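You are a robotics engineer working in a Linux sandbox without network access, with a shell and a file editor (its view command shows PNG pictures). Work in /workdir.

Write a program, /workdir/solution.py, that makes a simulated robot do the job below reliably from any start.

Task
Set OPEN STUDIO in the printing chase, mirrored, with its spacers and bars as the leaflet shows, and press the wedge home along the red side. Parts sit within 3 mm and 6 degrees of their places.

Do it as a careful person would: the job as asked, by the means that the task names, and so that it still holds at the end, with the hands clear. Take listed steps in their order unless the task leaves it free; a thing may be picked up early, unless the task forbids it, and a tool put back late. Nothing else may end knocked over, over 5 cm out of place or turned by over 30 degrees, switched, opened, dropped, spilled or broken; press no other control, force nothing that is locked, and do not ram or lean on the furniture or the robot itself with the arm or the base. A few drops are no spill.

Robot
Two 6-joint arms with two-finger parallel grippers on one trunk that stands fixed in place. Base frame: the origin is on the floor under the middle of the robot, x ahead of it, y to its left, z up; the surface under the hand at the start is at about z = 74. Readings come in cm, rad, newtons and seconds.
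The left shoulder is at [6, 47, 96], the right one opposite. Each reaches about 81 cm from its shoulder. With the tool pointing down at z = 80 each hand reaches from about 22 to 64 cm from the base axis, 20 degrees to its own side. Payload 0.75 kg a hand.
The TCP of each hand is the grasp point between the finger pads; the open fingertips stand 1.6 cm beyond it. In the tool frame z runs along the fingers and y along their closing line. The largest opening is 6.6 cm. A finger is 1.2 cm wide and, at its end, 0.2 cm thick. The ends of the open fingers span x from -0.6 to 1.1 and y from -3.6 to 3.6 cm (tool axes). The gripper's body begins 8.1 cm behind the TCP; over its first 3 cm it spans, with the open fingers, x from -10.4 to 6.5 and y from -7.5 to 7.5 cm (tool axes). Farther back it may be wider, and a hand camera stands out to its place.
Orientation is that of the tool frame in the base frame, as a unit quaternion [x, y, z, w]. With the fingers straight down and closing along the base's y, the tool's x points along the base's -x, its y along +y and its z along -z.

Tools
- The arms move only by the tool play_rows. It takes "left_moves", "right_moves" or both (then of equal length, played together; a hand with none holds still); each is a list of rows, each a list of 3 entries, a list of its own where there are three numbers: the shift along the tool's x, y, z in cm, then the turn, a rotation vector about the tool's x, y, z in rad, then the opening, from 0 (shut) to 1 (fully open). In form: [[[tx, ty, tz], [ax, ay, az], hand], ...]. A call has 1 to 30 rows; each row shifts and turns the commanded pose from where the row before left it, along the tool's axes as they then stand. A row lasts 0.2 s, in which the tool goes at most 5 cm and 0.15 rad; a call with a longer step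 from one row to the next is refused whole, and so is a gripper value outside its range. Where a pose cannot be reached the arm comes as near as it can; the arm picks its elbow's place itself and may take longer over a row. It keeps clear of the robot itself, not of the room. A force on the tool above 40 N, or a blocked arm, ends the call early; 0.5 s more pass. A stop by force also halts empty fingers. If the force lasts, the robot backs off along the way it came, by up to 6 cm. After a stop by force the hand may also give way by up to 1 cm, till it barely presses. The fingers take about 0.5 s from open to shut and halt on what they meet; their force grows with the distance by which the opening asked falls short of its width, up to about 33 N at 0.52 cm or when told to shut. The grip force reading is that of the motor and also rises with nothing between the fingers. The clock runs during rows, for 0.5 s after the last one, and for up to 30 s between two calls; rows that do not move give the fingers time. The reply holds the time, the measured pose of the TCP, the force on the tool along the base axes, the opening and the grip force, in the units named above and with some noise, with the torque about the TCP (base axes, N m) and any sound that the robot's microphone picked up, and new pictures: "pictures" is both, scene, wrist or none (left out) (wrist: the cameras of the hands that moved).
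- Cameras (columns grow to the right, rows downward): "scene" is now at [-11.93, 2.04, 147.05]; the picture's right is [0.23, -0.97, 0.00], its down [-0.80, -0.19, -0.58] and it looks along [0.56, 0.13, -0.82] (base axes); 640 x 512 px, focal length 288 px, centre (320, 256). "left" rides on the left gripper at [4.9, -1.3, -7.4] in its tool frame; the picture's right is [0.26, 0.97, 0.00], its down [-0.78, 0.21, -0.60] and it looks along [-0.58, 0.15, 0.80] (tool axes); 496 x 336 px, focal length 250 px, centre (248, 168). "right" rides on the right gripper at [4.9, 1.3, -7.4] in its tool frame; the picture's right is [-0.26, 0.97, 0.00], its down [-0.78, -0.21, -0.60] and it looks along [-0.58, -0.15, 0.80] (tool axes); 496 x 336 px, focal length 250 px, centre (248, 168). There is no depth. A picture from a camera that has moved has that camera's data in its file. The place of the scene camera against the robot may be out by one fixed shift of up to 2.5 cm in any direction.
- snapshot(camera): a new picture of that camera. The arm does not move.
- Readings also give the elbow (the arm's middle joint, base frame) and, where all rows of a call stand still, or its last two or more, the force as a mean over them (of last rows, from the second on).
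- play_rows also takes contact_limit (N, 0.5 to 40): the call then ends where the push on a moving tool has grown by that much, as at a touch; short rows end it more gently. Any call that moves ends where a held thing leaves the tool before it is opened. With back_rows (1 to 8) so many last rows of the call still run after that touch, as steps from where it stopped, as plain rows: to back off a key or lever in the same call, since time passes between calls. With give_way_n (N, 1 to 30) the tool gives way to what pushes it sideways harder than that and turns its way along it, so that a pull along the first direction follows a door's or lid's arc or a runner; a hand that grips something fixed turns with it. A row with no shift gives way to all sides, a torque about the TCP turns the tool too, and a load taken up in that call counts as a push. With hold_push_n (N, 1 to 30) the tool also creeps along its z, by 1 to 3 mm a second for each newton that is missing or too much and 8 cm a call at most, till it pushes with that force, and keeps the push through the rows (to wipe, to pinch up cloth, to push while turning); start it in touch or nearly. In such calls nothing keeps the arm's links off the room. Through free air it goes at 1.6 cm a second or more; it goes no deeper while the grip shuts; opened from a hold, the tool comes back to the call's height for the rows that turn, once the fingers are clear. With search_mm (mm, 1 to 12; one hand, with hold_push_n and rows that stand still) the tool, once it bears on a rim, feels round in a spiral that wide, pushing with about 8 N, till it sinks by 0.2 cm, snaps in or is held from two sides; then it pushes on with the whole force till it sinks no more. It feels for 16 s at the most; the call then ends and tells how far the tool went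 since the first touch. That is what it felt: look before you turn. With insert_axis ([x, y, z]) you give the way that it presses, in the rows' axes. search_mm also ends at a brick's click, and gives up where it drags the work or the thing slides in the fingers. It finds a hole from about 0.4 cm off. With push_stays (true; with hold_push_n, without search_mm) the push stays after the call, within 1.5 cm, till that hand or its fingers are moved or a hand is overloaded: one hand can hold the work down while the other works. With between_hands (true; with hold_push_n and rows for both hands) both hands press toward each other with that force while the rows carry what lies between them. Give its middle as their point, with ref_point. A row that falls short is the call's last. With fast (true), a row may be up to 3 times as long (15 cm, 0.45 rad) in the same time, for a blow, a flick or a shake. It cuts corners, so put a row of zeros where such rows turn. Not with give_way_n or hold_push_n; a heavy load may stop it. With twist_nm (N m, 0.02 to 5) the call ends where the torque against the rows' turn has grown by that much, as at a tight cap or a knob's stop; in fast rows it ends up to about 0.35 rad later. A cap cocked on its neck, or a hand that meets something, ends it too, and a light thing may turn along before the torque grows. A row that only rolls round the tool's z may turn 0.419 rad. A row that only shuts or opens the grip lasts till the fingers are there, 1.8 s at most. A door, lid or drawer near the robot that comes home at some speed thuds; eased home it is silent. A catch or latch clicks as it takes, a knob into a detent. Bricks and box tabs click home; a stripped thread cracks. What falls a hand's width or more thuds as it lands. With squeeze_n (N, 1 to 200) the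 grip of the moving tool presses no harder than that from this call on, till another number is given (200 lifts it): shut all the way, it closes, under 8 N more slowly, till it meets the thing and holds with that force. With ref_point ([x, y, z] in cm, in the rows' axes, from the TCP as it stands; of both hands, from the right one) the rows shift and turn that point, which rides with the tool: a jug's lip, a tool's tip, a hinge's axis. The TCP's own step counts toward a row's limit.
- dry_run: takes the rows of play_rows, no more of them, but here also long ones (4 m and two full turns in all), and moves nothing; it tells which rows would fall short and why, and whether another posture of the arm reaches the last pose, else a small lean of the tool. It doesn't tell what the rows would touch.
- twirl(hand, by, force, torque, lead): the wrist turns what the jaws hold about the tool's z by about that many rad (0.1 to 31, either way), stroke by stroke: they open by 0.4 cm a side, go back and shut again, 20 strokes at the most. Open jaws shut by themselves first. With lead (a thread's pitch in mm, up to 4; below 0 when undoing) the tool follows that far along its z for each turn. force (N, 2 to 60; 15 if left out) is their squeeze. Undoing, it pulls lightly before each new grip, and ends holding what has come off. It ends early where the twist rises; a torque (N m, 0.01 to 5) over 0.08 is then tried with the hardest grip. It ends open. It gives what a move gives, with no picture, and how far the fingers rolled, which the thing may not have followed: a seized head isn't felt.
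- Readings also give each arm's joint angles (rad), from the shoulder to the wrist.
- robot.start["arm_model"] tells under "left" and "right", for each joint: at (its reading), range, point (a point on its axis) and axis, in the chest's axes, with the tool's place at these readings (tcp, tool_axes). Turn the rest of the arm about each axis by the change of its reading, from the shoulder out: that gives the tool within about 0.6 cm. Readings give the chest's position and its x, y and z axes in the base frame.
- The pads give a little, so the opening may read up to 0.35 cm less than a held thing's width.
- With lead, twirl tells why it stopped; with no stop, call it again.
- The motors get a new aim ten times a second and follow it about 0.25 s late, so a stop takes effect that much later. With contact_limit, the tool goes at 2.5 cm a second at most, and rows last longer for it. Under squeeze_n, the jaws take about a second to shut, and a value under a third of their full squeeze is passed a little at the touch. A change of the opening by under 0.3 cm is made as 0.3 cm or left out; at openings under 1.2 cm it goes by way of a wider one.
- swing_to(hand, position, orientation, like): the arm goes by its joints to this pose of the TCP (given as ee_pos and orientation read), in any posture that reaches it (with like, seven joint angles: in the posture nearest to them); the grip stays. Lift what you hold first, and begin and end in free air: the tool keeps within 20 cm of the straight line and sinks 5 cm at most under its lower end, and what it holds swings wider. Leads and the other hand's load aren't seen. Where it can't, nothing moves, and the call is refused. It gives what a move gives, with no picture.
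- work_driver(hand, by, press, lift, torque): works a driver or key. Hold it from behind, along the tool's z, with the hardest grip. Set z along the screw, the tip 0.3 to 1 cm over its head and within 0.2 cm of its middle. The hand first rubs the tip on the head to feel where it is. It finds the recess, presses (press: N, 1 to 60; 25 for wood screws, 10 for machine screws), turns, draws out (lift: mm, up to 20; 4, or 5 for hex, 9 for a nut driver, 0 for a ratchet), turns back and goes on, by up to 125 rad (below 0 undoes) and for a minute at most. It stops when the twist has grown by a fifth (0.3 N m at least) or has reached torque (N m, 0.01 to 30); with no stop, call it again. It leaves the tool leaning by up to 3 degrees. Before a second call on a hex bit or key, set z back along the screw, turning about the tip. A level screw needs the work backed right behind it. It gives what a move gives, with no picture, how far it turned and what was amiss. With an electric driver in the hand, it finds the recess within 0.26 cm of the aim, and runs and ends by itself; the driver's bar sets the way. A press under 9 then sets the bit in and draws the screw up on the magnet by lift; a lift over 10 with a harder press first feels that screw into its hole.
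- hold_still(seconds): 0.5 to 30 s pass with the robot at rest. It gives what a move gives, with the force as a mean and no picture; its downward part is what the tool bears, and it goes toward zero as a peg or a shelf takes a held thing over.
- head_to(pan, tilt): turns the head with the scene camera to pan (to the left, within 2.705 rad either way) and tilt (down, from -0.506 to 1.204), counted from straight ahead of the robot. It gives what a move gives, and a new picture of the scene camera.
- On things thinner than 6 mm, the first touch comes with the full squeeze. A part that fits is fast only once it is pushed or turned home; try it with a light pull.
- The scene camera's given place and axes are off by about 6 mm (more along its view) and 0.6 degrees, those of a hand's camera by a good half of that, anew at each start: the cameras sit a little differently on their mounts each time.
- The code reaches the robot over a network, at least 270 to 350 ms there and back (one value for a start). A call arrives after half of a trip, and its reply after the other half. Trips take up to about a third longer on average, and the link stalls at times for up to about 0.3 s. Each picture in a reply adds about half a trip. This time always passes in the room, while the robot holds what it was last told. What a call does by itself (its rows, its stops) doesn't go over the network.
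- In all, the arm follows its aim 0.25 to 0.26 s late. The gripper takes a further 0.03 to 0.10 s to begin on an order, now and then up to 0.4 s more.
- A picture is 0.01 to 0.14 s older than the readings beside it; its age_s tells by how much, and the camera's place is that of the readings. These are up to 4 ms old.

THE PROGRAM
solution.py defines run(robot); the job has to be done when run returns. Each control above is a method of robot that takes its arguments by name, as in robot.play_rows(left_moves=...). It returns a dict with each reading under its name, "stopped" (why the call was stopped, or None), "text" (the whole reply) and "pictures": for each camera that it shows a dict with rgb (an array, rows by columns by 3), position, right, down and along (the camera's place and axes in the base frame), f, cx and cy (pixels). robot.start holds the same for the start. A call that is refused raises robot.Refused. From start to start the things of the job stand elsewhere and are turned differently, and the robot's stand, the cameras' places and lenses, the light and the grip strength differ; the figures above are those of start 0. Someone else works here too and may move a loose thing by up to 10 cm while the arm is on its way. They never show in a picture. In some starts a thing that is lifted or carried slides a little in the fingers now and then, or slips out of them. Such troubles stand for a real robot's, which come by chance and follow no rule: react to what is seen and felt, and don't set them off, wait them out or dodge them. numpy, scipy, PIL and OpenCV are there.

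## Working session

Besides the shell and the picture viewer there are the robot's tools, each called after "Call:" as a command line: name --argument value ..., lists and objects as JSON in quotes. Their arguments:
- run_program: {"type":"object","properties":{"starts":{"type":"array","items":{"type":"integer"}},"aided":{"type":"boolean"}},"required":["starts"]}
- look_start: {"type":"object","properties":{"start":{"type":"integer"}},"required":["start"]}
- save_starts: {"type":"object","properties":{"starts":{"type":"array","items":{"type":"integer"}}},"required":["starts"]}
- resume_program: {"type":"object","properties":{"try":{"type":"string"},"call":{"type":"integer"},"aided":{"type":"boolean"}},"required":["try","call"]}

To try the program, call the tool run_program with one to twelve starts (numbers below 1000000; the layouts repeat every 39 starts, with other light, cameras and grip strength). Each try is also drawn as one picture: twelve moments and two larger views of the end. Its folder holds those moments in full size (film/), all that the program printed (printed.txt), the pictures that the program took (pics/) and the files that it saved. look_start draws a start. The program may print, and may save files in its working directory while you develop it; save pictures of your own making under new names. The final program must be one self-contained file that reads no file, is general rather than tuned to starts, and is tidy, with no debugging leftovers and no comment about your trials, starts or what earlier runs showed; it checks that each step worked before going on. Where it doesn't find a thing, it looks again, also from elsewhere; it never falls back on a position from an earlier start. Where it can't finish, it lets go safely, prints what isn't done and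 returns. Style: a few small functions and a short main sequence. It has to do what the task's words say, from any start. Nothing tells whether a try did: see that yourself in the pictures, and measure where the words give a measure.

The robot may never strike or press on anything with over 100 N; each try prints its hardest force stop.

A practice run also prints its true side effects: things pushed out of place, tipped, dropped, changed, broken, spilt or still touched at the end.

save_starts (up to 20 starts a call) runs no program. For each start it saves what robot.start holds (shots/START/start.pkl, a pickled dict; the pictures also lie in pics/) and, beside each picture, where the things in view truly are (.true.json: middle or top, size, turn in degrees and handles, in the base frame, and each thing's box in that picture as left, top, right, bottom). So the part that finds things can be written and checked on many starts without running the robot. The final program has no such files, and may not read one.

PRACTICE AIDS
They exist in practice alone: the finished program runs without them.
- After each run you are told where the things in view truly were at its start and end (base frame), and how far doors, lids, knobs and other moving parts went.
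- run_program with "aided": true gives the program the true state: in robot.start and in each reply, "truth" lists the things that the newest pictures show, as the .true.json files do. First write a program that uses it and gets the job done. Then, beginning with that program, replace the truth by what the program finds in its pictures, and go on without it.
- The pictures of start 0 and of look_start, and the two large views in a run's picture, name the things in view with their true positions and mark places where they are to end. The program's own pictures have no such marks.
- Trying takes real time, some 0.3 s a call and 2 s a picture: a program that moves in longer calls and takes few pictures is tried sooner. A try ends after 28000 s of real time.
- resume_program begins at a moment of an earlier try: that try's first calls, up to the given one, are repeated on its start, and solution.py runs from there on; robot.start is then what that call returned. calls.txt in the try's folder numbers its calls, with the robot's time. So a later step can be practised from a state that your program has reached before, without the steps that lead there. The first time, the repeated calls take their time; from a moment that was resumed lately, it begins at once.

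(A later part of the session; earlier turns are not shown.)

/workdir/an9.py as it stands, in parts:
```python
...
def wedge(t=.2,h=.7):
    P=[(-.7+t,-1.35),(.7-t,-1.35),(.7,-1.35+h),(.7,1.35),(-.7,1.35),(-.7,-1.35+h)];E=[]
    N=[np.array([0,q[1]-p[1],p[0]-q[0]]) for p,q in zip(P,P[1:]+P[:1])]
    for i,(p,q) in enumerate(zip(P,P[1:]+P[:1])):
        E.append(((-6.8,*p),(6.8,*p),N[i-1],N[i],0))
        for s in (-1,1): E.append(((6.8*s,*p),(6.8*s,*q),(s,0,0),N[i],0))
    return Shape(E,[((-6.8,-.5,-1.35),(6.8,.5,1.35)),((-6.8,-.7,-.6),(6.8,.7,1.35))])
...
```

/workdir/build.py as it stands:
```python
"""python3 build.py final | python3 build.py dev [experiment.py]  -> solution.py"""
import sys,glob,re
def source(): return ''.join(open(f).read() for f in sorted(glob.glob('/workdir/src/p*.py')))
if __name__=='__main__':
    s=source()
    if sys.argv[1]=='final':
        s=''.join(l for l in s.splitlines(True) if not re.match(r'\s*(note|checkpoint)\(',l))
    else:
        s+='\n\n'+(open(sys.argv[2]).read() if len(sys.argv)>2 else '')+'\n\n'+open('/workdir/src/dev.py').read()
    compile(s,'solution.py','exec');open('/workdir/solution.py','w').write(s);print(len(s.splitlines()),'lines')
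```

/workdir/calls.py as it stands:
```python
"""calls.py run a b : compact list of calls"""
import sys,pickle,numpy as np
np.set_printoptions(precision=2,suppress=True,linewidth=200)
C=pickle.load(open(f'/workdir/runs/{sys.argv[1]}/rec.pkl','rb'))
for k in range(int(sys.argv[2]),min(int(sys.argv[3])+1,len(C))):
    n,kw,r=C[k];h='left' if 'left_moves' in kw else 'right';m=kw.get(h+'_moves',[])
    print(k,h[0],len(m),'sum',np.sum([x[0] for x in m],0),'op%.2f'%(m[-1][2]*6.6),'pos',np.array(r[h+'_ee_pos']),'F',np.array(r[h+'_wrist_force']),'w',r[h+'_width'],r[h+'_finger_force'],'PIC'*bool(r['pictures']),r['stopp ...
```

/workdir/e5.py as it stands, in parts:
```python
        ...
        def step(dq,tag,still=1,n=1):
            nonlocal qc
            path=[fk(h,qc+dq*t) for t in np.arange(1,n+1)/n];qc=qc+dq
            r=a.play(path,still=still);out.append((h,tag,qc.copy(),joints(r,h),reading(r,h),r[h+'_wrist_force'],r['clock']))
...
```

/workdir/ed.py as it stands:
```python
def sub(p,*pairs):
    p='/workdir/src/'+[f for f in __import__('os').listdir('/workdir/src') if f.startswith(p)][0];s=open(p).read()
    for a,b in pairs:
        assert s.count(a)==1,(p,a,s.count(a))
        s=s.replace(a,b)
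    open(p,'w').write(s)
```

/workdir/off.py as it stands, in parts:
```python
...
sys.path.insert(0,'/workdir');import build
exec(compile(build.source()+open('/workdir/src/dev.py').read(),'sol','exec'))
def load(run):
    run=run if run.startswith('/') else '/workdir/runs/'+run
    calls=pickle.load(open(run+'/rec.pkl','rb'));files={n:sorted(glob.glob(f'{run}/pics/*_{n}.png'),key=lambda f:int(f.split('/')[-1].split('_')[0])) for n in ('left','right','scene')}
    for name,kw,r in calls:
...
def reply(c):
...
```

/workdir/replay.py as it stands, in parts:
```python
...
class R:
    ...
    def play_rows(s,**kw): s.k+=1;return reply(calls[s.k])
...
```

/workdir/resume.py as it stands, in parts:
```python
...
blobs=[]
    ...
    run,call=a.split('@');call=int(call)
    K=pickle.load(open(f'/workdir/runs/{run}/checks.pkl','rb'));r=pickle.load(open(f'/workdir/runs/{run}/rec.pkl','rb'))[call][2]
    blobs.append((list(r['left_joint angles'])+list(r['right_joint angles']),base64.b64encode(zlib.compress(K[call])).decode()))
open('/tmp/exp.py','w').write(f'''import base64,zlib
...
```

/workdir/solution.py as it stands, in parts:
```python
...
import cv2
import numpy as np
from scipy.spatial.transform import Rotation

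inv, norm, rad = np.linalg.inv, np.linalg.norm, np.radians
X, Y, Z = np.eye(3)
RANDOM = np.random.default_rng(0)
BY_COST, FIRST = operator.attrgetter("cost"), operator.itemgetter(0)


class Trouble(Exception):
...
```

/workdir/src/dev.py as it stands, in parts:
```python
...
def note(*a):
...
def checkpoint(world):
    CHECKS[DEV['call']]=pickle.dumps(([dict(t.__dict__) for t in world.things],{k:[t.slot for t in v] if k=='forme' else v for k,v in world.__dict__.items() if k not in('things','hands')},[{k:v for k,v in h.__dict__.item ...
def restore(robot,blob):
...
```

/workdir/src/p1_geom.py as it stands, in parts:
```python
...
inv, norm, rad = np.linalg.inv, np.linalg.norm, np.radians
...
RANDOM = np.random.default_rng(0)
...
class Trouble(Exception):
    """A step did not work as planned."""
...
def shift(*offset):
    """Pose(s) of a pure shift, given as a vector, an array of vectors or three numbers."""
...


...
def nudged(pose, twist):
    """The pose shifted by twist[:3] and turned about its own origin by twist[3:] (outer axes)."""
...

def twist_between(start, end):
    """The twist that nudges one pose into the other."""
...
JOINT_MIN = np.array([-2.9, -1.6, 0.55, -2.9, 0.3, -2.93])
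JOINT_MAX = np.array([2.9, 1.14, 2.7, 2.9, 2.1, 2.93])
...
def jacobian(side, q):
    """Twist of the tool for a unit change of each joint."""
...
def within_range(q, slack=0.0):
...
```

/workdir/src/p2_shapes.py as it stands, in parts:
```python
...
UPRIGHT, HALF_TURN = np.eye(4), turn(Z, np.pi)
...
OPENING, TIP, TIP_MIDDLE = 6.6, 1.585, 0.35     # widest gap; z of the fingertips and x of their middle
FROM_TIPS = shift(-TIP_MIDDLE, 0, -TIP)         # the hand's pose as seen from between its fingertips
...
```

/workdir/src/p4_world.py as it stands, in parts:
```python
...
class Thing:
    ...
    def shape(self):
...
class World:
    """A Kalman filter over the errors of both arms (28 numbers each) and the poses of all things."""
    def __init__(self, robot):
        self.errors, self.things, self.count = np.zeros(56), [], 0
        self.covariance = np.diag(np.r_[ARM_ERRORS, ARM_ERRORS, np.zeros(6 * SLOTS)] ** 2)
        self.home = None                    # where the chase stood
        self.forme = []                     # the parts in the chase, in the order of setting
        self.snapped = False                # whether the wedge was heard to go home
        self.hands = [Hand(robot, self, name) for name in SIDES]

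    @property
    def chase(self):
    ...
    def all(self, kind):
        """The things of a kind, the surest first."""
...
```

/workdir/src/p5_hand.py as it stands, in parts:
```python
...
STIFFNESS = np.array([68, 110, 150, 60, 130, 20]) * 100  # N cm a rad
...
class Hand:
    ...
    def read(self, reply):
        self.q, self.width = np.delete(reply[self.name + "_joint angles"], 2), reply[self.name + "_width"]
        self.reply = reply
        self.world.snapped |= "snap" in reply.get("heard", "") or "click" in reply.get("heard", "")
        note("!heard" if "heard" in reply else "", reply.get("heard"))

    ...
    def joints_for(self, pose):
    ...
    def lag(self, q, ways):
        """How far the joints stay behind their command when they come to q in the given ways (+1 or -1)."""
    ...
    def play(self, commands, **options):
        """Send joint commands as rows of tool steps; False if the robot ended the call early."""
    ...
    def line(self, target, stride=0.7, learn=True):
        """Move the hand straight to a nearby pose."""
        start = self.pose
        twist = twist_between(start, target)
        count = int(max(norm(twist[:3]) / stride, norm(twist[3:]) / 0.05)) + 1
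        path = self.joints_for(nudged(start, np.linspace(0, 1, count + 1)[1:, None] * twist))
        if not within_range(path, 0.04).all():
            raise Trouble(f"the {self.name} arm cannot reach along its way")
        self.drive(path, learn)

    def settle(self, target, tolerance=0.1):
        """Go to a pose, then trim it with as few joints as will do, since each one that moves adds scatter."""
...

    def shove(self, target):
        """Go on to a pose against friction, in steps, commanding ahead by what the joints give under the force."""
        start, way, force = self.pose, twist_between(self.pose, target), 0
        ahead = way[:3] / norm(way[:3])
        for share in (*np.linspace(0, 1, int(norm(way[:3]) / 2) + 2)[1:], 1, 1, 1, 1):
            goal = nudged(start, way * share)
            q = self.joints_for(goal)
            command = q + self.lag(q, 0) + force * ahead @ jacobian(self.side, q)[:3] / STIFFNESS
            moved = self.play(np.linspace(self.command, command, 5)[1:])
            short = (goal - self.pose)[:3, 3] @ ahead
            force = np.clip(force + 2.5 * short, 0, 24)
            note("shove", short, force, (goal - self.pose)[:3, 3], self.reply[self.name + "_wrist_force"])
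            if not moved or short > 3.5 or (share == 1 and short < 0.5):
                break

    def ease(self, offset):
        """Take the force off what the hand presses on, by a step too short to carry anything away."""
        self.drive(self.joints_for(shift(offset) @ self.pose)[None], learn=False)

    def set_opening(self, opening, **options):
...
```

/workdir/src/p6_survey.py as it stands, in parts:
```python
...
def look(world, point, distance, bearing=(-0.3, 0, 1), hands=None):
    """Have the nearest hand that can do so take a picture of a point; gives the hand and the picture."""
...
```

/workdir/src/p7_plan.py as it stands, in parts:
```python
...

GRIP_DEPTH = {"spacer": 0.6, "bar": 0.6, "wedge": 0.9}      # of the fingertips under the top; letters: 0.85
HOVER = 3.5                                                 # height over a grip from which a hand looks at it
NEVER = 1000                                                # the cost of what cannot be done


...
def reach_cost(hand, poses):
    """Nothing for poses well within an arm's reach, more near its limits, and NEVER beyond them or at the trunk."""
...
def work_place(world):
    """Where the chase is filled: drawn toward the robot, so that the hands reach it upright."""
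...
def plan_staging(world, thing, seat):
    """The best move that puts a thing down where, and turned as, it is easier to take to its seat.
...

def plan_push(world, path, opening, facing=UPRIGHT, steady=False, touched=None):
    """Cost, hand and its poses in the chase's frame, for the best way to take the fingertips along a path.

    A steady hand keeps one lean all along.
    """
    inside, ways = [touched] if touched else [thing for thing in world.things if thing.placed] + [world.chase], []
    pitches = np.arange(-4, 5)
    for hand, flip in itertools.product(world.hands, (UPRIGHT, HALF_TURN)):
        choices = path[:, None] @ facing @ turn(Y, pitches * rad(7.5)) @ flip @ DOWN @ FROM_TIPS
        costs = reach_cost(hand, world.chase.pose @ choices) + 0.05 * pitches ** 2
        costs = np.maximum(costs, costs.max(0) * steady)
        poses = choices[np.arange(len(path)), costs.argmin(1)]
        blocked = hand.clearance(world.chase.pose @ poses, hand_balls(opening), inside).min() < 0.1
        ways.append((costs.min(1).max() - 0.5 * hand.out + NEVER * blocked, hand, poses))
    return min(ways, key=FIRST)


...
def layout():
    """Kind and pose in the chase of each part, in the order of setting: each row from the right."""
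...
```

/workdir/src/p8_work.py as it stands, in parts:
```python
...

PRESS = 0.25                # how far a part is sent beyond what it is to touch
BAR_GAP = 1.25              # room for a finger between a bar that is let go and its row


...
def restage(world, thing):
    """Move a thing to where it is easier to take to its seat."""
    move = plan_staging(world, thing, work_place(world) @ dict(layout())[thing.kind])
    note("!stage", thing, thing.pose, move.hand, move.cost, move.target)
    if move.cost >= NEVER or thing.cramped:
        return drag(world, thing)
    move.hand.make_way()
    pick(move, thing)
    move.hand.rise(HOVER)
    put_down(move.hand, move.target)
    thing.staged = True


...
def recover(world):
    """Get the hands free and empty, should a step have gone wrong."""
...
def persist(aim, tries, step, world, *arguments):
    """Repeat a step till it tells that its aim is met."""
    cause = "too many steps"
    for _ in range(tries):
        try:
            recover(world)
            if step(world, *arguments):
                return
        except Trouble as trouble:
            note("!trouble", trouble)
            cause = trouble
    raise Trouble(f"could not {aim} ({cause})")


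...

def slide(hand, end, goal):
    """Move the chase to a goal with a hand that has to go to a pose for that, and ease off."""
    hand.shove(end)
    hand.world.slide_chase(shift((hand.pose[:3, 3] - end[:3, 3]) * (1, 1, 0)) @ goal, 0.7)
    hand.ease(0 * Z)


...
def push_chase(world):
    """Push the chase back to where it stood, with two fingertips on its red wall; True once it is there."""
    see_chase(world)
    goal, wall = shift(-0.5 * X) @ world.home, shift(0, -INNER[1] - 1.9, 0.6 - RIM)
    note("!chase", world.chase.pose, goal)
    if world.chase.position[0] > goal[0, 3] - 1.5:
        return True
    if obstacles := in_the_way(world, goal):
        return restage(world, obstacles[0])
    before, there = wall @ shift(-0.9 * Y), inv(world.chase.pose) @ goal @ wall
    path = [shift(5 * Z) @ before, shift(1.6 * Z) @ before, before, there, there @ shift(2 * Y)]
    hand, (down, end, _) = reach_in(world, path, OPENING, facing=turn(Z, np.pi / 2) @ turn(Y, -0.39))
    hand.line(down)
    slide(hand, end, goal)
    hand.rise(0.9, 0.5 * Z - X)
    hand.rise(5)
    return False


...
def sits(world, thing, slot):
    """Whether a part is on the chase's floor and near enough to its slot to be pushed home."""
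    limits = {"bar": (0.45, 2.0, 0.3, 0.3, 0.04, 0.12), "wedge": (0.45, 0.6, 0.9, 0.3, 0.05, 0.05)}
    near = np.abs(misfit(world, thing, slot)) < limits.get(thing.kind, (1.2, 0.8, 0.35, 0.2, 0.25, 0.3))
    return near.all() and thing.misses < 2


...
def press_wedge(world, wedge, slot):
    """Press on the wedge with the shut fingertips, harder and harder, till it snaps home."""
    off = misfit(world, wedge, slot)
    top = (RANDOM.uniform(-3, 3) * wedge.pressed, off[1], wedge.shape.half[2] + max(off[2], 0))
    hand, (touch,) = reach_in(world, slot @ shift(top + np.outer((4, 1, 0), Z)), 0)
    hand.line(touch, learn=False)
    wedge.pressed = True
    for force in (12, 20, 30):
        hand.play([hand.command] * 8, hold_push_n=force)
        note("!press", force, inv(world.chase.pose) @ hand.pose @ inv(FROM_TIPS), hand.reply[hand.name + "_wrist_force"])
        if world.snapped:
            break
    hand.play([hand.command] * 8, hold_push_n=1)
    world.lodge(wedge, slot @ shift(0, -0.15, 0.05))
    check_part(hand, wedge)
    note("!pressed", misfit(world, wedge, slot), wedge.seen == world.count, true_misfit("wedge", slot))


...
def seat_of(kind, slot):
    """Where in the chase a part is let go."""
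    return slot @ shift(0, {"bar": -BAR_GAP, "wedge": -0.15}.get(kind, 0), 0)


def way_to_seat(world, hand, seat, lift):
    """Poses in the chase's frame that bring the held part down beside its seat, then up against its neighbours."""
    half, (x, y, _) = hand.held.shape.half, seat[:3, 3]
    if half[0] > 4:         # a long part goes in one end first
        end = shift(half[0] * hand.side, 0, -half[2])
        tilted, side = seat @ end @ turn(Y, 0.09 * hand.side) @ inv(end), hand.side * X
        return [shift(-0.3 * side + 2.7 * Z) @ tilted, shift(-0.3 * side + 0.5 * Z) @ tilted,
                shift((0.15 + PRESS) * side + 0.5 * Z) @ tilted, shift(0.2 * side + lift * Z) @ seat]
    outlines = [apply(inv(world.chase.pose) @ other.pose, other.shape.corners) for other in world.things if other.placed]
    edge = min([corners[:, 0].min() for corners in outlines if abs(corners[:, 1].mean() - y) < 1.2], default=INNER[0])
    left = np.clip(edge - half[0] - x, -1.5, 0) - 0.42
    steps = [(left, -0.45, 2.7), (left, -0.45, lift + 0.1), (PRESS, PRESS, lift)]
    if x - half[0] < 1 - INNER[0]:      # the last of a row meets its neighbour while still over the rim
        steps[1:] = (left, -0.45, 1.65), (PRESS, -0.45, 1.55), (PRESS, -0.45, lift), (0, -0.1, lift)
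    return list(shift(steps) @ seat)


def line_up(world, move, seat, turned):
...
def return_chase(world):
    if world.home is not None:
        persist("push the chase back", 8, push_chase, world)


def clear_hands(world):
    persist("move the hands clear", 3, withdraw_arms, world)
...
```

```bash
cd /workdir && for s in 17 18 29 31; do echo "== $s"; n=$(grep '!pressed' runs/036_start$s/log.txt | tail -1 | awk '{print $1}'); awk -v n=$n '$1>n' runs/036_start$s/log.txt | grep -E 'shove|!chase|!heard|!trouble|!resync' | head -17 | cut -c1-90; done
```

```text
== 17
 657 !chase (34.93,5.39,74.81 y-70.8 t0.1) (52.04,4.36,74.79 y-89.7 t0.1)
 667 shove 1.26 3.14 [ 1.24  0.24 -0.13] [-7.4, 6.6, 0.0]
 668 shove 2.70 9.90 [ 2.65  0.64 -0.32] [-16.7, 9.1, 8.0]
 669 shove 1.85 14.52 [ 1.75  1.1  -0.77] [-17.1, 2.7, 2.4]
 670 shove 0.60 16.02 [ 0.53  0.68 -0.92] [-20.7, 2.2, 2.1]
 671 shove -1.16 13.11 [-1.14 -0.33 -1.37] [-22.3, 7.1, 4.7]
 672 !heard pop
 672 shove -0.01 13.09 [-0.05  0.4  -1.44] [-19.7, 2.2, 6.2]
 673 shove 1.15 15.96 [ 1.04  1.12 -1.49] [-24.8, 4.7, 7.4]
 674 shove -0.75 14.09 [-0.85  1.   -2.43] [-13.8, -3.7, 4.8]
 675 shove -1.32 10.80 [-1.39  0.63 -2.87] [-16.0, -0.4, 8.8]
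 682 !chase (49.63,10.69,74.79 y-39.6 t0.1) (52.04,4.36,74.79 y-89.7 t0.1)
 691 !trouble the left hand has met something
 694 !chase (49.76,10.76,74.79 y-39.5 t0.1) (52.04,4.36,74.79 y-89.7 t0.1)
 700 shove -0.62 0.00 [1.48 1.36 0.3 ] [-1.1, -8.6, 0.2]
 707 !chase (49.55,10.86,74.79 y-39.3 t0.1) (52.04,4.36,74.79 y-89.7 t0.1)
 716 shove 0.77 1.94 [1.45 1.31 0.31] [-0.9, -8.9, -0.2]
== 18
 596 !chase (37.35,4.12,74.84 y-90.5 t0.1) (51.04,3.64,74.78 y-90.0 t0.1)
 605 shove 0.86 2.15 [ 0.87  0.2  -0.33] [-5.5, 4.1, 2.9]
 606 shove 2.22 7.71 [ 2.26  0.82 -0.21] [-13.1, 6.6, 2.9]
 607 shove 2.18 13.15 [ 2.22  1.16 -0.49] [-17.6, 6.7, 1.5]
 608 shove 0.77 15.07 [ 0.79  0.68 -0.93] [-17.7, 5.9, 1.5]
 609 shove -2.08 9.87 [-2.11 -0.77 -1.47] [-12.9, 5.1, 0.9]
 610 shove -0.69 8.16 [-0.69 -0.08 -1.4 ] [-14.6, 7.3, 4.5]
 611 shove 0.52 9.46 [ 0.55  0.77 -1.33] [-17.4, 6.9, 5.4]
 612 shove 0.14 9.81 [ 0.17  0.61 -1.49] [-16.2, 7.6, 5.9]
 617 !chase (49.35,3.96,74.78 y-90.1 t0.1) (51.04,3.64,74.78 y-90.0 t0.1)
 624 shove 0.24 0.60 [ 0.28  0.17 -0.48] [-6.2, 8.1, 1.4]
 625 shove 1.43 4.17 [ 1.56  0.79 -0.22] [-12.1, 7.9, 2.3]
 626 shove 1.36 7.58 [ 1.53  1.01 -0.31] [-10.8, 1.0, 1.2]
 627 shove 0.60 9.09 [ 0.7   0.56 -0.48] [-12.6, 3.9, 0.4]
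 628 shove 0.49 10.32 [ 0.61  0.64 -0.55] [-12.0, 1.7, -0.3]
 633 !chase (50.47,3.94,74.79 y-90.2 t0.1) (51.04,3.64,74.78 y-90.0 t0.1)
== 29
 723 !chase (40.63,3.04,74.82 y-90.6 t0.2) (57.78,3.64,74.78 y-90.0 t0.3)
 733 shove 1.23 3.08 [ 1.21  0.42 -0.23] [-8.3, 7.3, 2.8]
 734 shove 2.32 8.88 [ 2.28  1.13 -0.18] [-14.2, 8.2, 2.0]
 735 shove 2.11 14.16 [ 2.06  1.34 -0.6 ] [-17.8, 5.9, -1.0]
 736 shove -2.05 9.03 [-2.03 -0.92 -1.43] [-12.3, 6.9, 2.7]
 737 shove -0.48 7.84 [-0.5   0.21 -1.42] [-15.5, 7.2, 5.4]
 738 shove 0.81 9.88 [ 0.76  1.08 -1.44] [-16.9, 7.8, 6.0]
 739 shove 0.69 11.60 [ 0.64  0.97 -1.39] [-16.4, 7.3, 3.5]
 740 shove -1.47 7.91 [-1.46 -0.75 -1.62] [-14.9, 8.3, 1.9]
 741 shove -0.07 7.75 [-0.09  0.32 -1.42] [-18.2, 9.4, 4.6]
 746 !chase (56.36,3.03,74.78 y-89.2 t0.3) (57.78,3.64,74.78 y-90.0 t0.3)
== 31
 692 !chase (40.51,8.16,74.83 y-89.4 t0.2) (57.21,8.52,74.80 y-88.7 t0.2)
 700 shove 1.05 2.62 [ 1.05  0.16 -0.19] [-6.5, 5.7, 2.2]
 701 shove 2.12 7.92 [ 2.11  0.77 -0.13] [-13.5, 5.0, 2.7]
 702 shove 1.86 12.58 [ 1.85  0.96 -0.39] [-19.5, 5.5, 2.6]
 703 shove -1.11 9.81 [-1.11 -0.18 -1.32] [-9.7, 4.4, 2.3]
 704 shove -0.15 9.43 [-0.16  0.34 -1.32] [-16.6, 5.6, 6.1]
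 705 shove -0.64 7.84 [-0.64  0.1  -1.28] [-13.2, 4.7, 2.8]
 706 shove -0.01 7.81 [-0.03  0.57 -1.32] [-16.1, 6.2, 5.3]
 707 shove -0.11 7.53 [-0.12  0.36 -1.35] [-14.0, 6.4, 4.4]
 708 shove -0.16 7.14 [-0.17  0.28 -1.35] [-13.2, 6.3, 2.5]
 713 !chase (56.03,8.42,74.80 y-88.7 t0.2) (57.21,8.52,74.80 y-88.7 t0.2)
```

```bash
cd /workdir && awk '$1>=455 && $1<=495' runs/036_start26/log.txt | grep -E '!|I#|pushed|eased|settled' | grep -v 'track\|found\|unfit' | cut -c1-150 | uniq -f1 | head -40; echo; awk '$1>=415 && $1<=480' runs/036_start20/log.txt | grep -E '!|load|take|pushed|eased|settled' | cut -c1-150
```

```text
 457 absorb I#8 [s1.00 n69 (54.66,42.53,75.13 y134.0 t1.4)] 1.11 0.14
 460 absorb I#8 [s0.96 n88 (54.65,42.43,75.07 y134.1 t0.6)] 1.02 1.48
 462 settled 0.06
 464 settled 0.10
 465 take I#8 3.40 3.28 (0.16,0.01,1.87 y-179.8 t179.7)
 469 load I#8 [s0.91 n61 (34.90,8.41,78.18 y-89.7 t0.5)] [ 0.02  0.01 -0.04  0.   -0.   -0.  ]
 471 settled 0.09
 475 settled 0.08
 476 pushed (-3.36,-0.92,1.19 y-0.0 t0.4) [-5.6, 8.7, 1.8]
 477 eased (-3.53,-0.94,1.07 y0.3 t0.5) [6.0, -7.7, -2.7]
 483 !examine I#8 0.33 0.40 [-0.15 -0.55  0.43  0.54 -0.03 -0.02]
 483 !set I#8 left 1.95 [-0.1  -0.05  0.05 -0.   -0.   -0.  ] False true(-1.8,-0.1,-0.5 y-3 t90) ch[36.4, 3.9]-91
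 483 !earlier I#8 2 [-0.1  -0.05  0.05 -0.   -0.   -0.  ]
 485 absorb I#8 [s0.82 n43 (35.09,8.62,76.39 y-86.2 t107.9)] 0.91 0.01
 485 absorb I#21 [s0.97 n26 (35.42,8.93,74.88 y87.4 t91.3)] 0.93 0.01
 489 !stage I#21 (35.45,8.96,74.80 y117.2 t90.7) None 1000 None
 489 !drag I#21 (35.45,8.96,74.80 y117.2 t90.7) [-2.31 -0.94  0.  ]
 489 !trouble no hand reaches there
 489 !stage I#21 (35.45,8.96,74.80 y117.2 t90.7) None 1000 None
 489 !drag I#21 (35.45,8.96,74.80 y117.2 t90.7) [-2.31 -0.94  0.  ]
 489 !trouble no hand reaches there
 489 !stage I#21 (35.45,8.96,74.80 y117.2 t90.7) None 1000 None
 489 !drag I#21 (35.45,8.96,74.80 y117.2 t90.7) [-2.31 -0.94  0.  ]
 489 !trouble no hand reaches there
 489 !stage I#21 (35.45,8.96,74.80 y117.2 t90.7) None 1000 None
 489 !drag I#21 (35.45,8.96,74.80 y117.2 t90.7) [-2.31 -0.94  0.  ]
 489 !trouble no hand reaches there
 489 !stage I#21 (35.45,8.96,74.80 y117.2 t90.7) None 1000 None
 489 !drag I#21 (35.45,8.96,74.80 y117.2 t90.7) [-2.31 -0.94  0.  ]
 489 !trouble no hand reaches there
 489 !stage I#21 (35.45,8.96,74.80 y117.2 t90.7) None 1000 None
 489 !drag I#21 (35.45,8.96,74.80 y117.2 t90.7) [-2.31 -0.94  0.  ]
 489 !trouble no hand reaches there
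 489 !stage I#21 (35.45,8.96,74.80 y117.2 t90.7) None 1000 None
 489 !drag I#21 (35.45,8.96,74.80 y117.2 t90.7) [-2.31 -0.94  0.  ]
 489 !trouble no hand reaches there
 489 !stage I#21 (35.45,8.96,74.80 y117.2 t90.7) None 1000 None
 489 !drag I#21 (35.45,8.96,74.80 y117.2 t90.7) [-2.31 -0.94  0.  ]
 489 !trouble no hand reaches there
 489 !stage I#21 (35.45,8.96,74.80 y117.2 t90.7) None 1000 None

 418 !examine D#13 0.85 0.86 [-0.01 -0.02  0.1   0.   -0.02  0.  ]
 418 !set D#13 left 1.35 [-0.15 -0.12  0.07  0.   -0.    0.  ] True true(-0.1,-0.1,0.1 y1 t0) ch[39.8, 8.9]-91
 426 settled 0.09
 429 settled 0.05
 430 take I#10 3.40 3.28 (0.26,-0.02,1.81 y179.8 t157.9)
 433 load I#10 [s1.00 n78 (38.61,12.98,77.94 y89.5 t1.1)] [-0.12  0.01  0.07 -0.   -0.02 -0.  ]
 435 settled 0.09
 438 settled 0.09
 439 pushed (-3.37,-0.98,1.22 y180.0 t0.7) [-10.7, 9.9, 7.1]
 440 eased (-3.51,-1.12,1.27 y179.9 t0.8) [5.7, -5.0, -4.3]
 446 !examine I#10 0.40 0.58 [-0.02 -0.44  0.4   0.52 -0.01 -0.02]
 446 !set I#10 left 2.68 [ 0.34 -0.07  0.4   0.01  0.52 -0.02] False true(-1.9,-0.2,-0.5 y-88 t90) ch[39.8, 8.9]-91
 446 !earlier I#10 2 [ 0.34 -0.07  0.4   0.01  0.52 -0.02]
 452 settled 0.07
 453 settled 0.10
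 454 take I#10 3.40 3.28 (0.36,-0.16,2.16 y179.6 t158.0)
 457 load I#10 [s0.67 n128 (38.91,11.58,78.76 y90.6 t17.2)] [ 1.22 -0.04 -0.06  0.02 -0.3  -0.02]
 457 !trouble the I does not sit in the fingers as it should
 459 load I#10 [s0.64 n127 (37.79,22.73,79.25 y1.2 t17.2)] [ 1.24 -0.02 -0.1   0.01 -0.3  -0.02]
 471 !earlier D#13 0 [-12.58  -2.21  -0.37   0.    -0.    -1.54]
 471 !stage I#10 (37.40,14.29,76.10 y-92.7 t113.9) left 4.08 (42.57,22.81,75.56 y-2.1 t11.5)
 473 !trouble the I is not where it was
 478 settled 0.12
 480 settled 0.12
```

```bash
cd /workdir && awk '$1>=120 && $1<=150' runs/036_start31/log.txt | grep -E '!|load|take|pushed|eased|settled' | cut -c1-150; python3 calls.py 036_start31 136 146 | cut -c1-150
```

```text
 120 take spacer#16 1.80 1.75 (0.31,0.03,1.80 y89.9 t179.3)
 120 !gauge spacer#16 1.75 1.80
 127 settled 0.08
 130 settled 0.10
 131 take spacer#16 3.40 3.30 (0.22,-0.07,1.81 y-0.1 t150.2)
 134 load spacer#16 [s0.99 n44 (44.21,2.57,77.93 y91.9 t0.3)] [ 0.01  0.01 -0.04  0.    0.   -0.02]
 138 settled 0.07
 139 settled 0.03
 140 pushed (6.02,3.91,0.81 y-179.3 t0.6) [-1.5, 0.7, 0.6]
 141 eased (6.08,3.91,0.63 y-179.7 t0.6) [-1.2, -0.4, 1.0]
 142 !cut short stopped in row 1 (right hand): the force on the tool passed its limit at 40 N (the readings are from after the stop); the commanded po
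 146 !resync [-0.01 -0.03 -0.   -0.01  0.    0.01]
 148 !examine spacer#16 0.95 0.94 [ 0.    0.02  0.08  0.   -0.01  0.  ]
 148 !set spacer#16 right 3.60 [-0.04 -0.65  0.04 -0.    0.   -0.02] True true(-0.1,-0.8,0.0 y-1 t0) ch[40.2, 8.7]-88
136 r 2 sum [-1.4  -0.26  0.99] op0.00 pos [44.34  1.8  79.56] F [ 4.   4.5 -1.2] w 3.29 33.3    
137 r 2 sum [0.05 0.01 0.03] op0.00 pos [44.24  1.74 79.22] F [ 5.5  6.3 -1.8] w 3.29 33.1    
138 r 2 sum [ 0.43  0.26 -0.26] op0.00 pos [44.32  1.83 79.37] F [ 1.6  2.  -1.5] w 3.29 33.0    
139 r 4 sum [-1.35 -0.18  2.47] op0.00 pos [44.31  1.8  77.36] F [-6.8 -6.8  2.2] w 3.29 33.0    
140 r 4 sum [-1.52  0.71 -0.17] op0.00 pos [44.5  1.4 77.1] F [-1.5  0.7  0.6] w 3.29 33.0    
141 r 2 sum [ 0.44 -1.02  0.63] op0.00 pos [44.42  1.39 76.91] F [-1.2 -0.4  1. ] w 3.29 33.3    
142 r 2 sum [ 0. -0.  0.] op4.00 pos [44.1   1.57 76.83] F [ 1.6  2.3 -0.3] w 3.7 0.1  stopped in row 1 (right hand): the force on the tool passed its
143 r 5 sum [ 4.08  0.19 -5.26] op4.00 pos [44.42  1.91 82.04] F [ 0.3  0.3 -4.6] w 3.99 0.1    
144 r 4 sum [ 2.44  0.1  -3.42] op6.60 pos [44.61  2.07 86.34] F [ 2.8  2.2 -3.3] w 6.59 0.1    
145 r 1 sum [0 0 0] op6.60 pos [44.62  2.06 86.38] F [ 2.7  1.  -3.7] w 6.59 0.1 PIC   
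146 r 18 sum [-1.32 -3.09  5.82] op6.60 pos [43.39  1.59 81.37] F [-7.2 -9.5  0.9] w 6.59 0.2    
```

```bash
cd /workdir && python3 calls.py 036_start26 474 483 | cut -c1-120; python3 calls.py 036_start20 438 446 | cut -c1-120; cat > mkreplay.py <<'E'
"""mkreplay.py RUN@A:B ... : solution that repeats calls A+1..B row by row with pictures, printing the truth of the I"""
import sys,pickle
P=[]
for a in sys.argv[1:]:
    run,r=a.split('@');a,b=map(int,r.split(':'));C=pickle.load(open(f'/workdir/runs/{run}/rec.pkl','rb'))
    P.append((list(C[a][2]['left_joint angles']),[{k:v for k,v in c[1].items() if k!='pictures'} for c in C[a+1:b+1]]))
open('/workdir/solution.py','w').write(f'''import numpy as np
P={P!r}
def show(tag,r):
    print(tag,r['left_ee_pos'],r['left_width'],r['left_wrist_force'],[(t['name'][7:8],t['centre'],t['yaw'],t['tilt']) for t in r['truth'] if t['name'][:8] in('letter i','letter d')])
def run(robot):
    calls=min(P,key=lambda p:np.linalg.norm(np.subtract(p[0],robot.start['left_joint angles'])))[1]
    show('start',robot.play_rows(left_moves=[[[0,0,0],[0,0,0],0]],pictures='wrist'))
    for k,kw in enumerate(calls): show(k,robot.play_rows(**kw,pictures='wrist'))
''')
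E
python3 mkreplay.py 036_start26@477:480 036_start20@440:443
```

```text
474 l 2 sum [ 0.22 -0.15  0.23] op0.00 pos [35.1   6.99 78.02] F [ 2.4 -5.1 -1. ] w 3.28 33.4    
475 l 2 sum [ 0.04 -0.09 -0.05] op0.00 pos [35.1   6.99 78.01] F [ 3.6 -4.8 -0.7] w 3.28 33.0    
476 l 4 sum [-0.8   0.84  0.6 ] op0.00 pos [35.44  6.49 77.76] F [-5.6  8.7  1.8] w 3.28 33.7    
477 l 3 sum [ 0.21 -0.68 -0.74] op0.00 pos [35.41  6.58 77.7 ] F [ 6.  -7.7 -2.7] w 3.28 32.5    
478 l 2 sum [0. 0. 0.] op3.98 pos [35.36  6.61 77.72] F [ 4.1 -5.3 -3.1] w 3.99 0.1    
479 l 4 sum [-0.47  0.46 -3.97] op3.98 pos [35.14  6.77 81.1 ] F [-0.7  0.6 -3.9] w 3.99 0.1    
480 l 4 sum [ 0.2  -0.14 -2.36] op6.60 pos [34.88  6.92 83.59] F [ 1.3  1.  -4.3] w 6.57 0.0    
481 l 1 sum [0 0 0] op6.60 pos [34.89  6.9  83.64] F [ 0.   0.4 -3.4] w 6.57 0.0 PIC   
482 l 16 sum [-0.19 -2.98  3.97] op6.60 pos [33.38  5.27 80.85] F [ 1.8 -2.   2.5] w 6.57 0.1    
483 l 1 sum [0 0 0] op6.60 pos [33.37  5.28 80.83] F [ 1.7 -1.1  3.1] w 6.57 0.1 PIC   
438 l 2 sum [-0.38  0.13  0.48] op0.00 pos [39.14 13.71 78.22] F [-0.7  0.6 -1.8] w 3.28 33.1    
439 l 4 sum [ 0.74 -0.52  0.88] op0.00 pos [39.38 13.19 78.06] F [-10.7   9.9   7.1] w 3.28 32.7    
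440 l 3 sum [-0.4   0.23 -0.99] op0.00 pos [39.27 13.32 78.15] F [ 5.7 -5.  -4.3] w 3.28 33.0    
441 l 2 sum [-0.  0.  0.] op3.98 pos [39.25 13.36 78.11] F [ 4.6 -4.6 -3.4] w 3.98 0.2    
442 l 4 sum [ 2.33 -0.03 -3.39] op3.98 pos [39.07 13.22 81.67] F [-1.   0.5 -3.9] w 3.98 0.1    
443 l 4 sum [ 1.2   0.08 -2.27] op6.60 pos [38.91 13.1  84.24] F [-0.4  1.  -3.9] w 6.58 0.0    
444 l 1 sum [0 0 0] op6.60 pos [38.92 13.09 84.27] F [-0.4  0.9 -3.7] w 6.58 0.1 PIC   
445 l 28 sum [0.3  2.5  4.99] op6.60 pos [36.17 11.41 80.5 ] F [-3.9  6.2  0.9] w 6.58 0.0    
446 l 1 sum [0 0 0] op6.60 pos [36.17 11.38 80.51] F [-3.3  5.8  1.3] w 6.58 0.2 PIC   
```

Call:
resume_program --try "036_start26" --call 477 --aided true

```text
start 26: the program ran to its end; ended at 1112 s after 4 calls; force stops 0; side effects: none; picture: runs/037_start26/film.png
truly, at the start (base frame, cm): printing chase middle [52.2, 4.0, 74.8], turned -90.0 degrees; metal spacer middle [46.2, -11.7, 75.6], turned 0.0 degrees; letter o block middle [63.5, 33.4, 75.2], turned 93.0 degrees; letter p block middle [48.5, 16.9, 76.0], turned -90.0 degrees; letter e block middle [55.9, 20.5, 76.0], turned -90.0 degrees; letter n block middle [52.2, 43.7, 75.2], turned 105.0 degrees; metal spacer middle [42.2, -21.1, 74.9], turned 163.0 degrees; spacing bar middle [58.4, -15.7, 75.6], turned -90.0 degrees; letter s block middle [48.5, 31.7, 76.0], turned -90.0 degrees; letter t block middle [55.9, 16.8, 76.0], turned -90.0 degrees; letter u block middle [48.5, 24.2, 76.0], turned -90.0 degrees; letter d block middle [40.5, 35.8, 75.2], turned -111.0 degrees; letter i block middle [62.9, 28.6, 75.2], turned 178.0 degrees; letter o block middle [42.1, 23.5, 75.2], turned -23.0 degrees; spacing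 bar middle [54.3, -15.7, 75.6], turned -90.0 degrees; locking wedge middle [50.3, -15.7, 76.1], turned -90.0 degrees
truly, at the end (base frame, cm): printing chase middle [36.4, 3.9, 74.8], turned -91.0 degrees; metal spacer middle [40.5, -2.1, 75.2], turned 89.0 degrees; letter p block middle [40.6, 2.7, 75.6], turned -91.0 degrees; letter e block middle [40.6, 4.9, 75.6], turned -91.0 degrees; letter n block middle [40.7, 7.4, 75.6], turned -91.0 degrees; metal spacer middle [40.7, 9.7, 75.2], turned 89.0 degrees; spacing bar middle [58.4, -15.7, 75.6], turned -90.0 degrees; letter s block middle [35.3, -1.9, 75.6], turned 89.0 degrees; letter t block middle [35.0, 0.4, 75.6], turned -91.0 degrees; letter u block middle [35.4, 2.8, 75.6], turned -91.0 degrees; letter d block middle [35.4, 5.3, 75.6], turned -91.0 degrees; letter i block middle [35.5, 7.3, 75.6], turned 89.0 degrees; letter o block middle [40.6, 0.1, 75.6], turned 89.0 degrees; spacing bar middle [38.1, 3.9, 75.2], turned -91.0 degrees; locking wedge middle [50.3, -15.7, 76.1], turned -90.0 degrees; letter r block middle [48.5, 28.0, 76.0], turned -90.0 degrees
start [35.39, 6.6, 77.69] 3.28 [5.7, -5.9, -3.4] [('d', [35.4, 5.3, 75.6], -91.0, 0), ('i', [35.5, 7.4, 75.9], 89.0, 1)]
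0 [35.36, 6.66, 77.68] 3.99 [4.6, -5.0, -3.1] [('d', [35.4, 5.3, 75.6], -91.0, 0), ('i', [35.5, 7.3, 75.6], 89.0, 0)]
1 [35.17, 6.69, 81.2] 3.99 [0.3, 0.8, -4.2] [('d', [35.4, 5.3, 75.6], -91.0, 0), ('i', [35.5, 7.3, 75.6], 89.0, 0)]
2 [34.9, 6.82, 83.48] 6.57 [1.4, -1.6, -4.0] [('d', [35.4, 5.3, 75.6], -91.0, 0), ('i', [35.5, 7.3, 75.6], 89.0, 0)]
```

Call:
resume_program --try "036_start20" --call 440 --aided true

```text
start 20: the program ran to its end; ended at 996 s after 4 calls; force stops 0; side effects: none; picture: runs/038_start20/film.png
truly, at the start (base frame, cm): printing chase middle [57.2, 9.0, 74.8], turned -90.0 degrees; metal spacer middle [51.4, -2.5, 75.6], turned 31.0 degrees; letter o block middle [71.1, 35.9, 75.2], turned 157.0 degrees; letter p block middle [53.5, 21.9, 76.0], turned -90.0 degrees; letter e block middle [60.9, 25.5, 76.0], turned -90.0 degrees; letter n block middle [42.7, 41.2, 75.2], turned -97.0 degrees; metal spacer middle [50.8, -7.9, 75.6], turned 103.0 degrees; spacing bar middle [63.4, -10.7, 75.6], turned -90.0 degrees; letter s block middle [40.4, 26.3, 75.2], turned 67.0 degrees; letter t block middle [60.9, 21.8, 76.0], turned -90.0 degrees; letter u block middle [53.5, 29.2, 76.0], turned -90.0 degrees; letter d block middle [58.1, 46.3, 75.2], turned 96.0 degrees; letter i block middle [60.9, 28.6, 76.0], turned -90.0 degrees; letter o block middle [47.0, 25.3, 75.2], turned 148.0 degrees; spacing bar middle [59.3, -10.7, 75.6], turned -90.0 degrees; locking wedge middle [55.4, -15.2, 75.5], turned 84.0 degrees
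truly, at the end (base frame, cm): printing chase middle [39.8, 8.9, 74.8], turned -91.0 degrees; metal spacer middle [43.9, 2.9, 75.2], turned 89.0 degrees; letter p block middle [44.0, 7.7, 75.6], turned -91.0 degrees; letter e block middle [44.0, 10.0, 75.6], turned -91.0 degrees; letter n block middle [44.0, 12.4, 75.6], turned 89.0 degrees; metal spacer middle [44.0, 14.7, 75.2], turned 89.0 degrees; spacing bar middle [63.4, -10.7, 75.6], turned -90.0 degrees; letter s block middle [38.8, 3.1, 75.6], turned 89.0 degrees; letter t block middle [38.8, 5.4, 75.6], turned -91.0 degrees; letter u block middle [38.8, 7.8, 75.6], turned -91.0 degrees; letter d block middle [38.8, 10.3, 75.6], turned -91.0 degrees; letter i block middle [38.8, 14.1, 75.0], turned 1.0 degrees; letter o block middle [43.9, 5.2, 75.6], turned -91.0 degrees; spacing bar middle [41.4, 8.8, 75.2], turned -91.0 degrees; locking wedge middle [55.4, -15.2, 75.5], turned 84.0 degrees; type board middle [57.2, 31.2, 74.4], turned -90.0 degrees
start [39.28, 13.34, 78.16] 3.28 [4.8, -4.4, -2.9] [('d', [38.8, 10.3, 75.6], -91.0, 0), ('i', [38.8, 12.4, 76.1], -91.0, 2)]
0 [39.32, 13.35, 78.14] 3.98 [4.7, -4.0, -4.8] [('d', [38.8, 10.3, 75.6], -91.0, 0), ('i', [38.8, 14.1, 75.0], 1.0, 90)]
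1 [39.14, 13.25, 81.77] 3.98 [0.5, -0.3, -4.3] [('d', [38.8, 10.3, 75.6], -91.0, 0), ('i', [38.8, 14.1, 75.0], 1.0, 90)]
2 [39.0, 13.25, 84.23] 6.58 [-0.1, 0.9, -4.3] [('d', [38.8, 10.3, 75.6], -91.0, 0), ('i', [38.8, 14.1, 75.0], 1.0, 90)]
```

```bash
cd /workdir && cat > e13.py <<'E'
def run(robot):
    w=World(robot);h=w.hands[0];h.opening=0
    def truth():
        r=robot.play_rows(left_moves=[[[0,0,0],[0,0,0],h.opening/OPENING]],pictures='wrist');h.read(r)
        t=[t for t in r['truth'] if t['name'][:8]=='letter i'][0];return np.array(t['centre']),t['yaw'],t['tilt']
    c0,_,_=truth();p0=h.pose
    for k in range(14):
        a=truth()
        if SOFT:
            h.play(np.array([h.command]*4),squeeze_n=SOFT)
        f=h.reply['left_finger_force']
        h.set_opening(3.98)
        b=truth();print(k,f,a[0][2],a[2],np.round(b[0]-a[0],1)[:2],b[1]-a[1],b[2])
        if b[2]>20: break
        h.settle(shift(b[0]-c0)@p0,.15);h.set_opening(0,squeeze_n=200);h.line(shift(.3*Z)@p0);h.settle(p0,.12)
E
(echo "SOFT=4"; cat e13.py) > /tmp/e.py && python3 build.py dev /tmp/e.py
```

```text
2299 lines
```

Call:
resume_program --try "036_start20" --call 440 --aided true

```text
start 20: the program ran to its end; ended at 996 s after 5 calls; force stops 0; side effects: none; picture: runs/039_start20/film.png
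truly, at the start (base frame, cm): printing chase middle [57.2, 9.0, 74.8], turned -90.0 degrees; metal spacer middle [51.4, -2.5, 75.6], turned 31.0 degrees; letter o block middle [71.1, 35.9, 75.2], turned 157.0 degrees; letter p block middle [53.5, 21.9, 76.0], turned -90.0 degrees; letter e block middle [60.9, 25.5, 76.0], turned -90.0 degrees; letter n block middle [42.7, 41.2, 75.2], turned -97.0 degrees; metal spacer middle [50.8, -7.9, 75.6], turned 103.0 degrees; spacing bar middle [63.4, -10.7, 75.6], turned -90.0 degrees; letter s block middle [40.4, 26.3, 75.2], turned 67.0 degrees; letter t block middle [60.9, 21.8, 76.0], turned -90.0 degrees; letter u block middle [53.5, 29.2, 76.0], turned -90.0 degrees; letter d block middle [58.1, 46.3, 75.2], turned 96.0 degrees; letter i block middle [60.9, 28.6, 76.0], turned -90.0 degrees; letter o block middle [47.0, 25.3, 75.2], turned 148.0 degrees; spacing bar middle [59.3, -10.7, 75.6], turned -90.0 degrees; locking wedge middle [55.4, -15.2, 75.5], turned 84.0 degrees
truly, at the end (base frame, cm): printing chase middle [39.8, 8.9, 74.8], turned -91.0 degrees; metal spacer middle [43.9, 2.9, 75.2], turned 89.0 degrees; letter o block middle [71.1, 35.9, 75.2], turned 157.0 degrees; letter p block middle [44.0, 7.7, 75.6], turned -91.0 degrees; letter e block middle [44.0, 10.0, 75.6], turned -91.0 degrees; letter n block middle [44.0, 12.4, 75.6], turned 89.0 degrees; spacing bar middle [63.4, -10.7, 75.6], turned -90.0 degrees; letter s block middle [38.8, 3.1, 75.6], turned 89.0 degrees; letter t block middle [38.8, 5.4, 75.6], turned -91.0 degrees; letter u block middle [38.8, 7.8, 75.6], turned -91.0 degrees; letter d block middle [38.8, 10.3, 75.6], turned -91.0 degrees; letter i block middle [38.8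, 14.1, 75.0], turned 2.0 degrees; letter o block middle [43.9, 5.2, 75.6], turned -91.0 degrees; spacing bar middle [41.4, 8.8, 75.2], turned -91.0 degrees; locking wedge middle [55.4, -15.2, 75.5], turned 84.0 degrees; letter r block middle [53.5, 33.0, 76.0], turned -90.0 degrees
0 5.5 76.1 2 [0.  1.7] 93.0 90
calls 6 pics 3 real 8s cpu 0s clock 996
```

```bash
cd /workdir && python3 - <<'E'
from ed import sub
sub('p5',
("""        self.world.snapped |= "snap" in reply.get("heard", "") or "click" in reply.get("heard", "")
""","""        for sound in re.findall("snap|click|pop", reply.get("heard", "")):
            self.world.snapped = sound != "pop"
"""),
("""        if not within_range(path, 0.04).all():
            raise Trouble(f"the {self.name} arm cannot reach along its way")""",
"""        if not within_range(path, 0.04 + np.abs(self.q - np.clip(self.q, JOINT_MIN, JOINT_MAX))).all():
            raise Trouble(f"the {self.name} arm cannot reach along its way")"""),
(open('/workdir/src/p5_hand.py').read().split("    def shove(self, target):")[1].split("    def ease(")[0].join(["    def shove(self, target):",""]),
'''    def bear(self, pose, force, friction=0):
        """Command a pose and, beyond it, what the joints give when the tool exerts a force (N) there."""
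        q = self.joints_for(pose)
        command = q + self.lag(q, friction * np.sign(q - self.q)) + force @ jacobian(self.side, q)[:3] / STIFFNESS
        return self.play(np.linspace(self.command, command, 5)[1:])

    def shove(self, target, down=0):
        """Go on level to a pose in steps, with as much force as the friction needs and a given force downward."""
        start, way, force = self.pose, twist_between(self.pose, target), np.zeros(3)
        for share in (*np.linspace(0, 1, int(norm(way[:3]) / 1.5) + 2)[1:], 1, 1, 1, 1):
            goal = nudged(start, way * share)
            moved = self.bear(goal, force - down * Z, 0.7)
            miss = (goal - self.pose)[:3, 3] * (1, 1, 0)
            force = np.clip(force + 2.5 * miss, -24, 24)
            note("shove", force, (goal - self.pose)[:3, 3], self.reply[self.name + "_wrist_force"])
            if not moved or norm(miss) > 3.5 or (share == 1 and norm(miss) < 0.5):
                break

'''))
sub('p7',
("""GRIP_DEPTH = {"spacer": 0.6, "bar": 0.6, "wedge": 0.9}      # of the fingertips under the top; letters: 0.85
HOVER = 3.5                                                 # height over a grip from which a hand looks at it
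NEVER = 1000                                                # the cost of what cannot be done
""","""GRIP_DEPTH = dict(spacer=0.6, bar=0.6, wedge=0.9, I=0.72)   # of the fingertips under the top; other letters: 0.85
HOVER = 3.5                                                 # height over a grip from which a hand looks at it
NEVER = 1000                                                # the cost of what cannot be done
"""),
("def plan_push(world, path, opening, facing=UPRIGHT, steady=False, touched=None):","def plan_push(world, path, opening, facing=UPRIGHT, steady=False, touched=None, lean_cost=0.05):"),
("reach_cost(hand, world.chase.pose @ choices) + 0.05 * pitches ** 2","reach_cost(hand, world.chase.pose @ choices) + lean_cost * pitches ** 2"))
sub('p8',
("""BAR_GAP = 1.25              # room for a finger between a bar that is let go and its row
""","""FINGER_ROOM = dict(bar=1.25, I=0.75, wedge=0.15)    # how far short of its slot a part is let go
"""),
("""PRESS = 0.25                # how far""","""PRESS = 0.25                                        # how far"""),
("""shift(0, {"bar": -BAR_GAP, "wedge": -0.15}.get(kind, 0), 0)""","""shift(0, -FINGER_ROOM.get(kind, 0), 0)"""),
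("""        steps[1:] = (left, -0.45, 1.65), (PRESS, -0.45, 1.55), (PRESS, -0.45, lift), (0, -0.1, lift)
""","""        steps[1:] = (left, -0.45, 1.65), (PRESS, -0.45, 1.55), (PRESS, -0.45, lift), (0, -0.1, lift)
    elif half[0] < 0.7:                 # a narrow letter would tip if it fell, so it is stood on the floor
        steps = [(left, -0.1, 2.7), (left, -0.1, 0.4), (0.15, 0, 0.25), (PRESS, 0, -PRESS)]
"""),
("""    limits = {"bar": (0.45, 2.0, 0.3, 0.3, 0.04, 0.12), "wedge": (0.45, 0.6, 0.9, 0.3, 0.05, 0.05)}
""","""    limits = dict(bar=(0.45, 2.0, 0.3, 0.3, 0.04, 0.12), wedge=(0.45, 0.6, 0.9, 0.3, 0.05, 0.05),
                  I=(1.2, 1.15, 0.35, 0.2, 0.25, 0.3))
"""),
("""def slide(hand, end, goal):
    \"\"\"Move the chase to a goal with a hand that has to go to a pose for that, and ease off.\"\"\"
    hand.shove(end)
""","""def slide(hand, end, goal, down=0):
    \"\"\"Move the chase to a goal with a hand that has to go to a pose for that, and ease off.\"\"\"
    hand.shove(end, down)
"""),
("""    hand.line(down)
    slide(hand, end, goal)
""","""    hand.line(down)
    slide(hand, end, goal, down=4)
"""),
("""    hand.shove(end)
    hand.ease(0 * Z)
    thing.cramped""","""    hand.shove(end, down=2)
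    hand.ease(0 * Z)
    thing.cramped"""),
("""    \"\"\"Press on the wedge with the shut fingertips, harder and harder, till it snaps home.\"\"\"""",
 """    \"\"\"Press straight down on the wedge with the shut fingertips, harder and harder, till it snaps home.\"\"\""""),
("""shift(top + np.outer((4, 1, 0), Z)), 0)
    hand.line(touch, learn=False)
    wedge.pressed = True
    for force in (12, 20, 30):
        hand.play([hand.command] * 8, hold_push_n=force)
        note("!press", force, inv(world.chase.pose) @ hand.pose @ inv(FROM_TIPS), hand.reply[hand.name + "_wrist_force"])
        if world.snapped:
            break
    hand.play([hand.command] * 8, hold_push_n=1)
""","""shift(top + np.outer((4, 0.7, 0), Z)), 0, lean_cost=1)
    hand.line(touch, learn=False)
    wedge.pressed = True
    for force in range(6, 40, 4):
        pressed = hand.bear(touch, -force * Z)
        note("!press", force, inv(world.chase.pose) @ hand.pose @ inv(FROM_TIPS), hand.reply[hand.name + "_wrist_force"])
        if world.snapped or not pressed or norm((hand.pose - touch)[:3, 3] * (1, 0.5, 0.6)) > 0.5:
            break
    hand.ease(0 * Z)
"""),
("""    cause = "too many steps"
    for _ in range(tries):
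        try:
            recover(world)
            if step(world, *arguments):
                return
""","""    cause, count = "too many steps", None
    for _ in range(tries):
        try:
            recover(world)
            if count == world.count and world.focus:    # the last try saw nothing new, so look from another side
                look(world, world.focus.position, 12 + 1.5 * world.focus.shape.radius, RANDOM.normal(-0.1, 0.3, 3) + Z)
            count = world.count
            if step(world, *arguments):
                return
"""),
("""    move = plan_staging(world, thing, work_place(world) @ dict(layout())[thing.kind])
""","""    world.focus = thing
    move = plan_staging(world, thing, work_place(world) @ dict(layout())[thing.kind])
"""),
("""        persist("push the chase back", 8, push_chase, world)
""","""        persist("push the chase back", 8, push_chase, world)
    if len(world.forme) == len(layout()):
        persist("keep the wedge home", 6, set_part, world, len(layout()) - 1)
"""))
sub('p4',("""        self.snapped = False                # whether the wedge was heard to go home
""","""        self.snapped = False                # whether the wedge was heard to go home
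        self.focus = None                   # the thing that was last to be moved aside
"""))
s=open('/workdir/src/dev.py').read()
s=s.replace("if k not in('things','hands')}","if k not in('things','hands','focus')}");open('/workdir/src/dev.py','w').write(s)
E
grep -n "BAR_GAP" src/*.py; python3 resume.py 036_start20 | cut -c1-200; python3 resume.py 036_start17;  python3 resume.py 036_start19; python3 resume.py 036_start27
```

```text
[83, 92, 115, 141, 160, 183, 217, 227, 242, 271, 287, 311, 324, 347, 372, 395, 418, 446, 448, 465, 471, 473, 494, 498, 514, 517, 520, 538, 553, 573, 608, 631, 660, 679, 697, 721, 748, 762, 811, 826]
[152, 168, 191, 212, 237, 256, 284, 307, 315, 329, 354, 381, 395, 423, 442, 467, 490, 512, 538, 562, 595, 607, 610, 637, 653]
[80, 94, 119, 149, 172, 196, 219, 231, 252, 284, 310, 325, 349, 372, 399, 423, 445, 467, 499, 531, 543, 572]
[74, 84, 115, 143, 167, 193, 221, 224, 226, 234, 267, 298, 312, 340, 363, 399, 425, 460, 485, 513, 528, 539, 565, 582]
```

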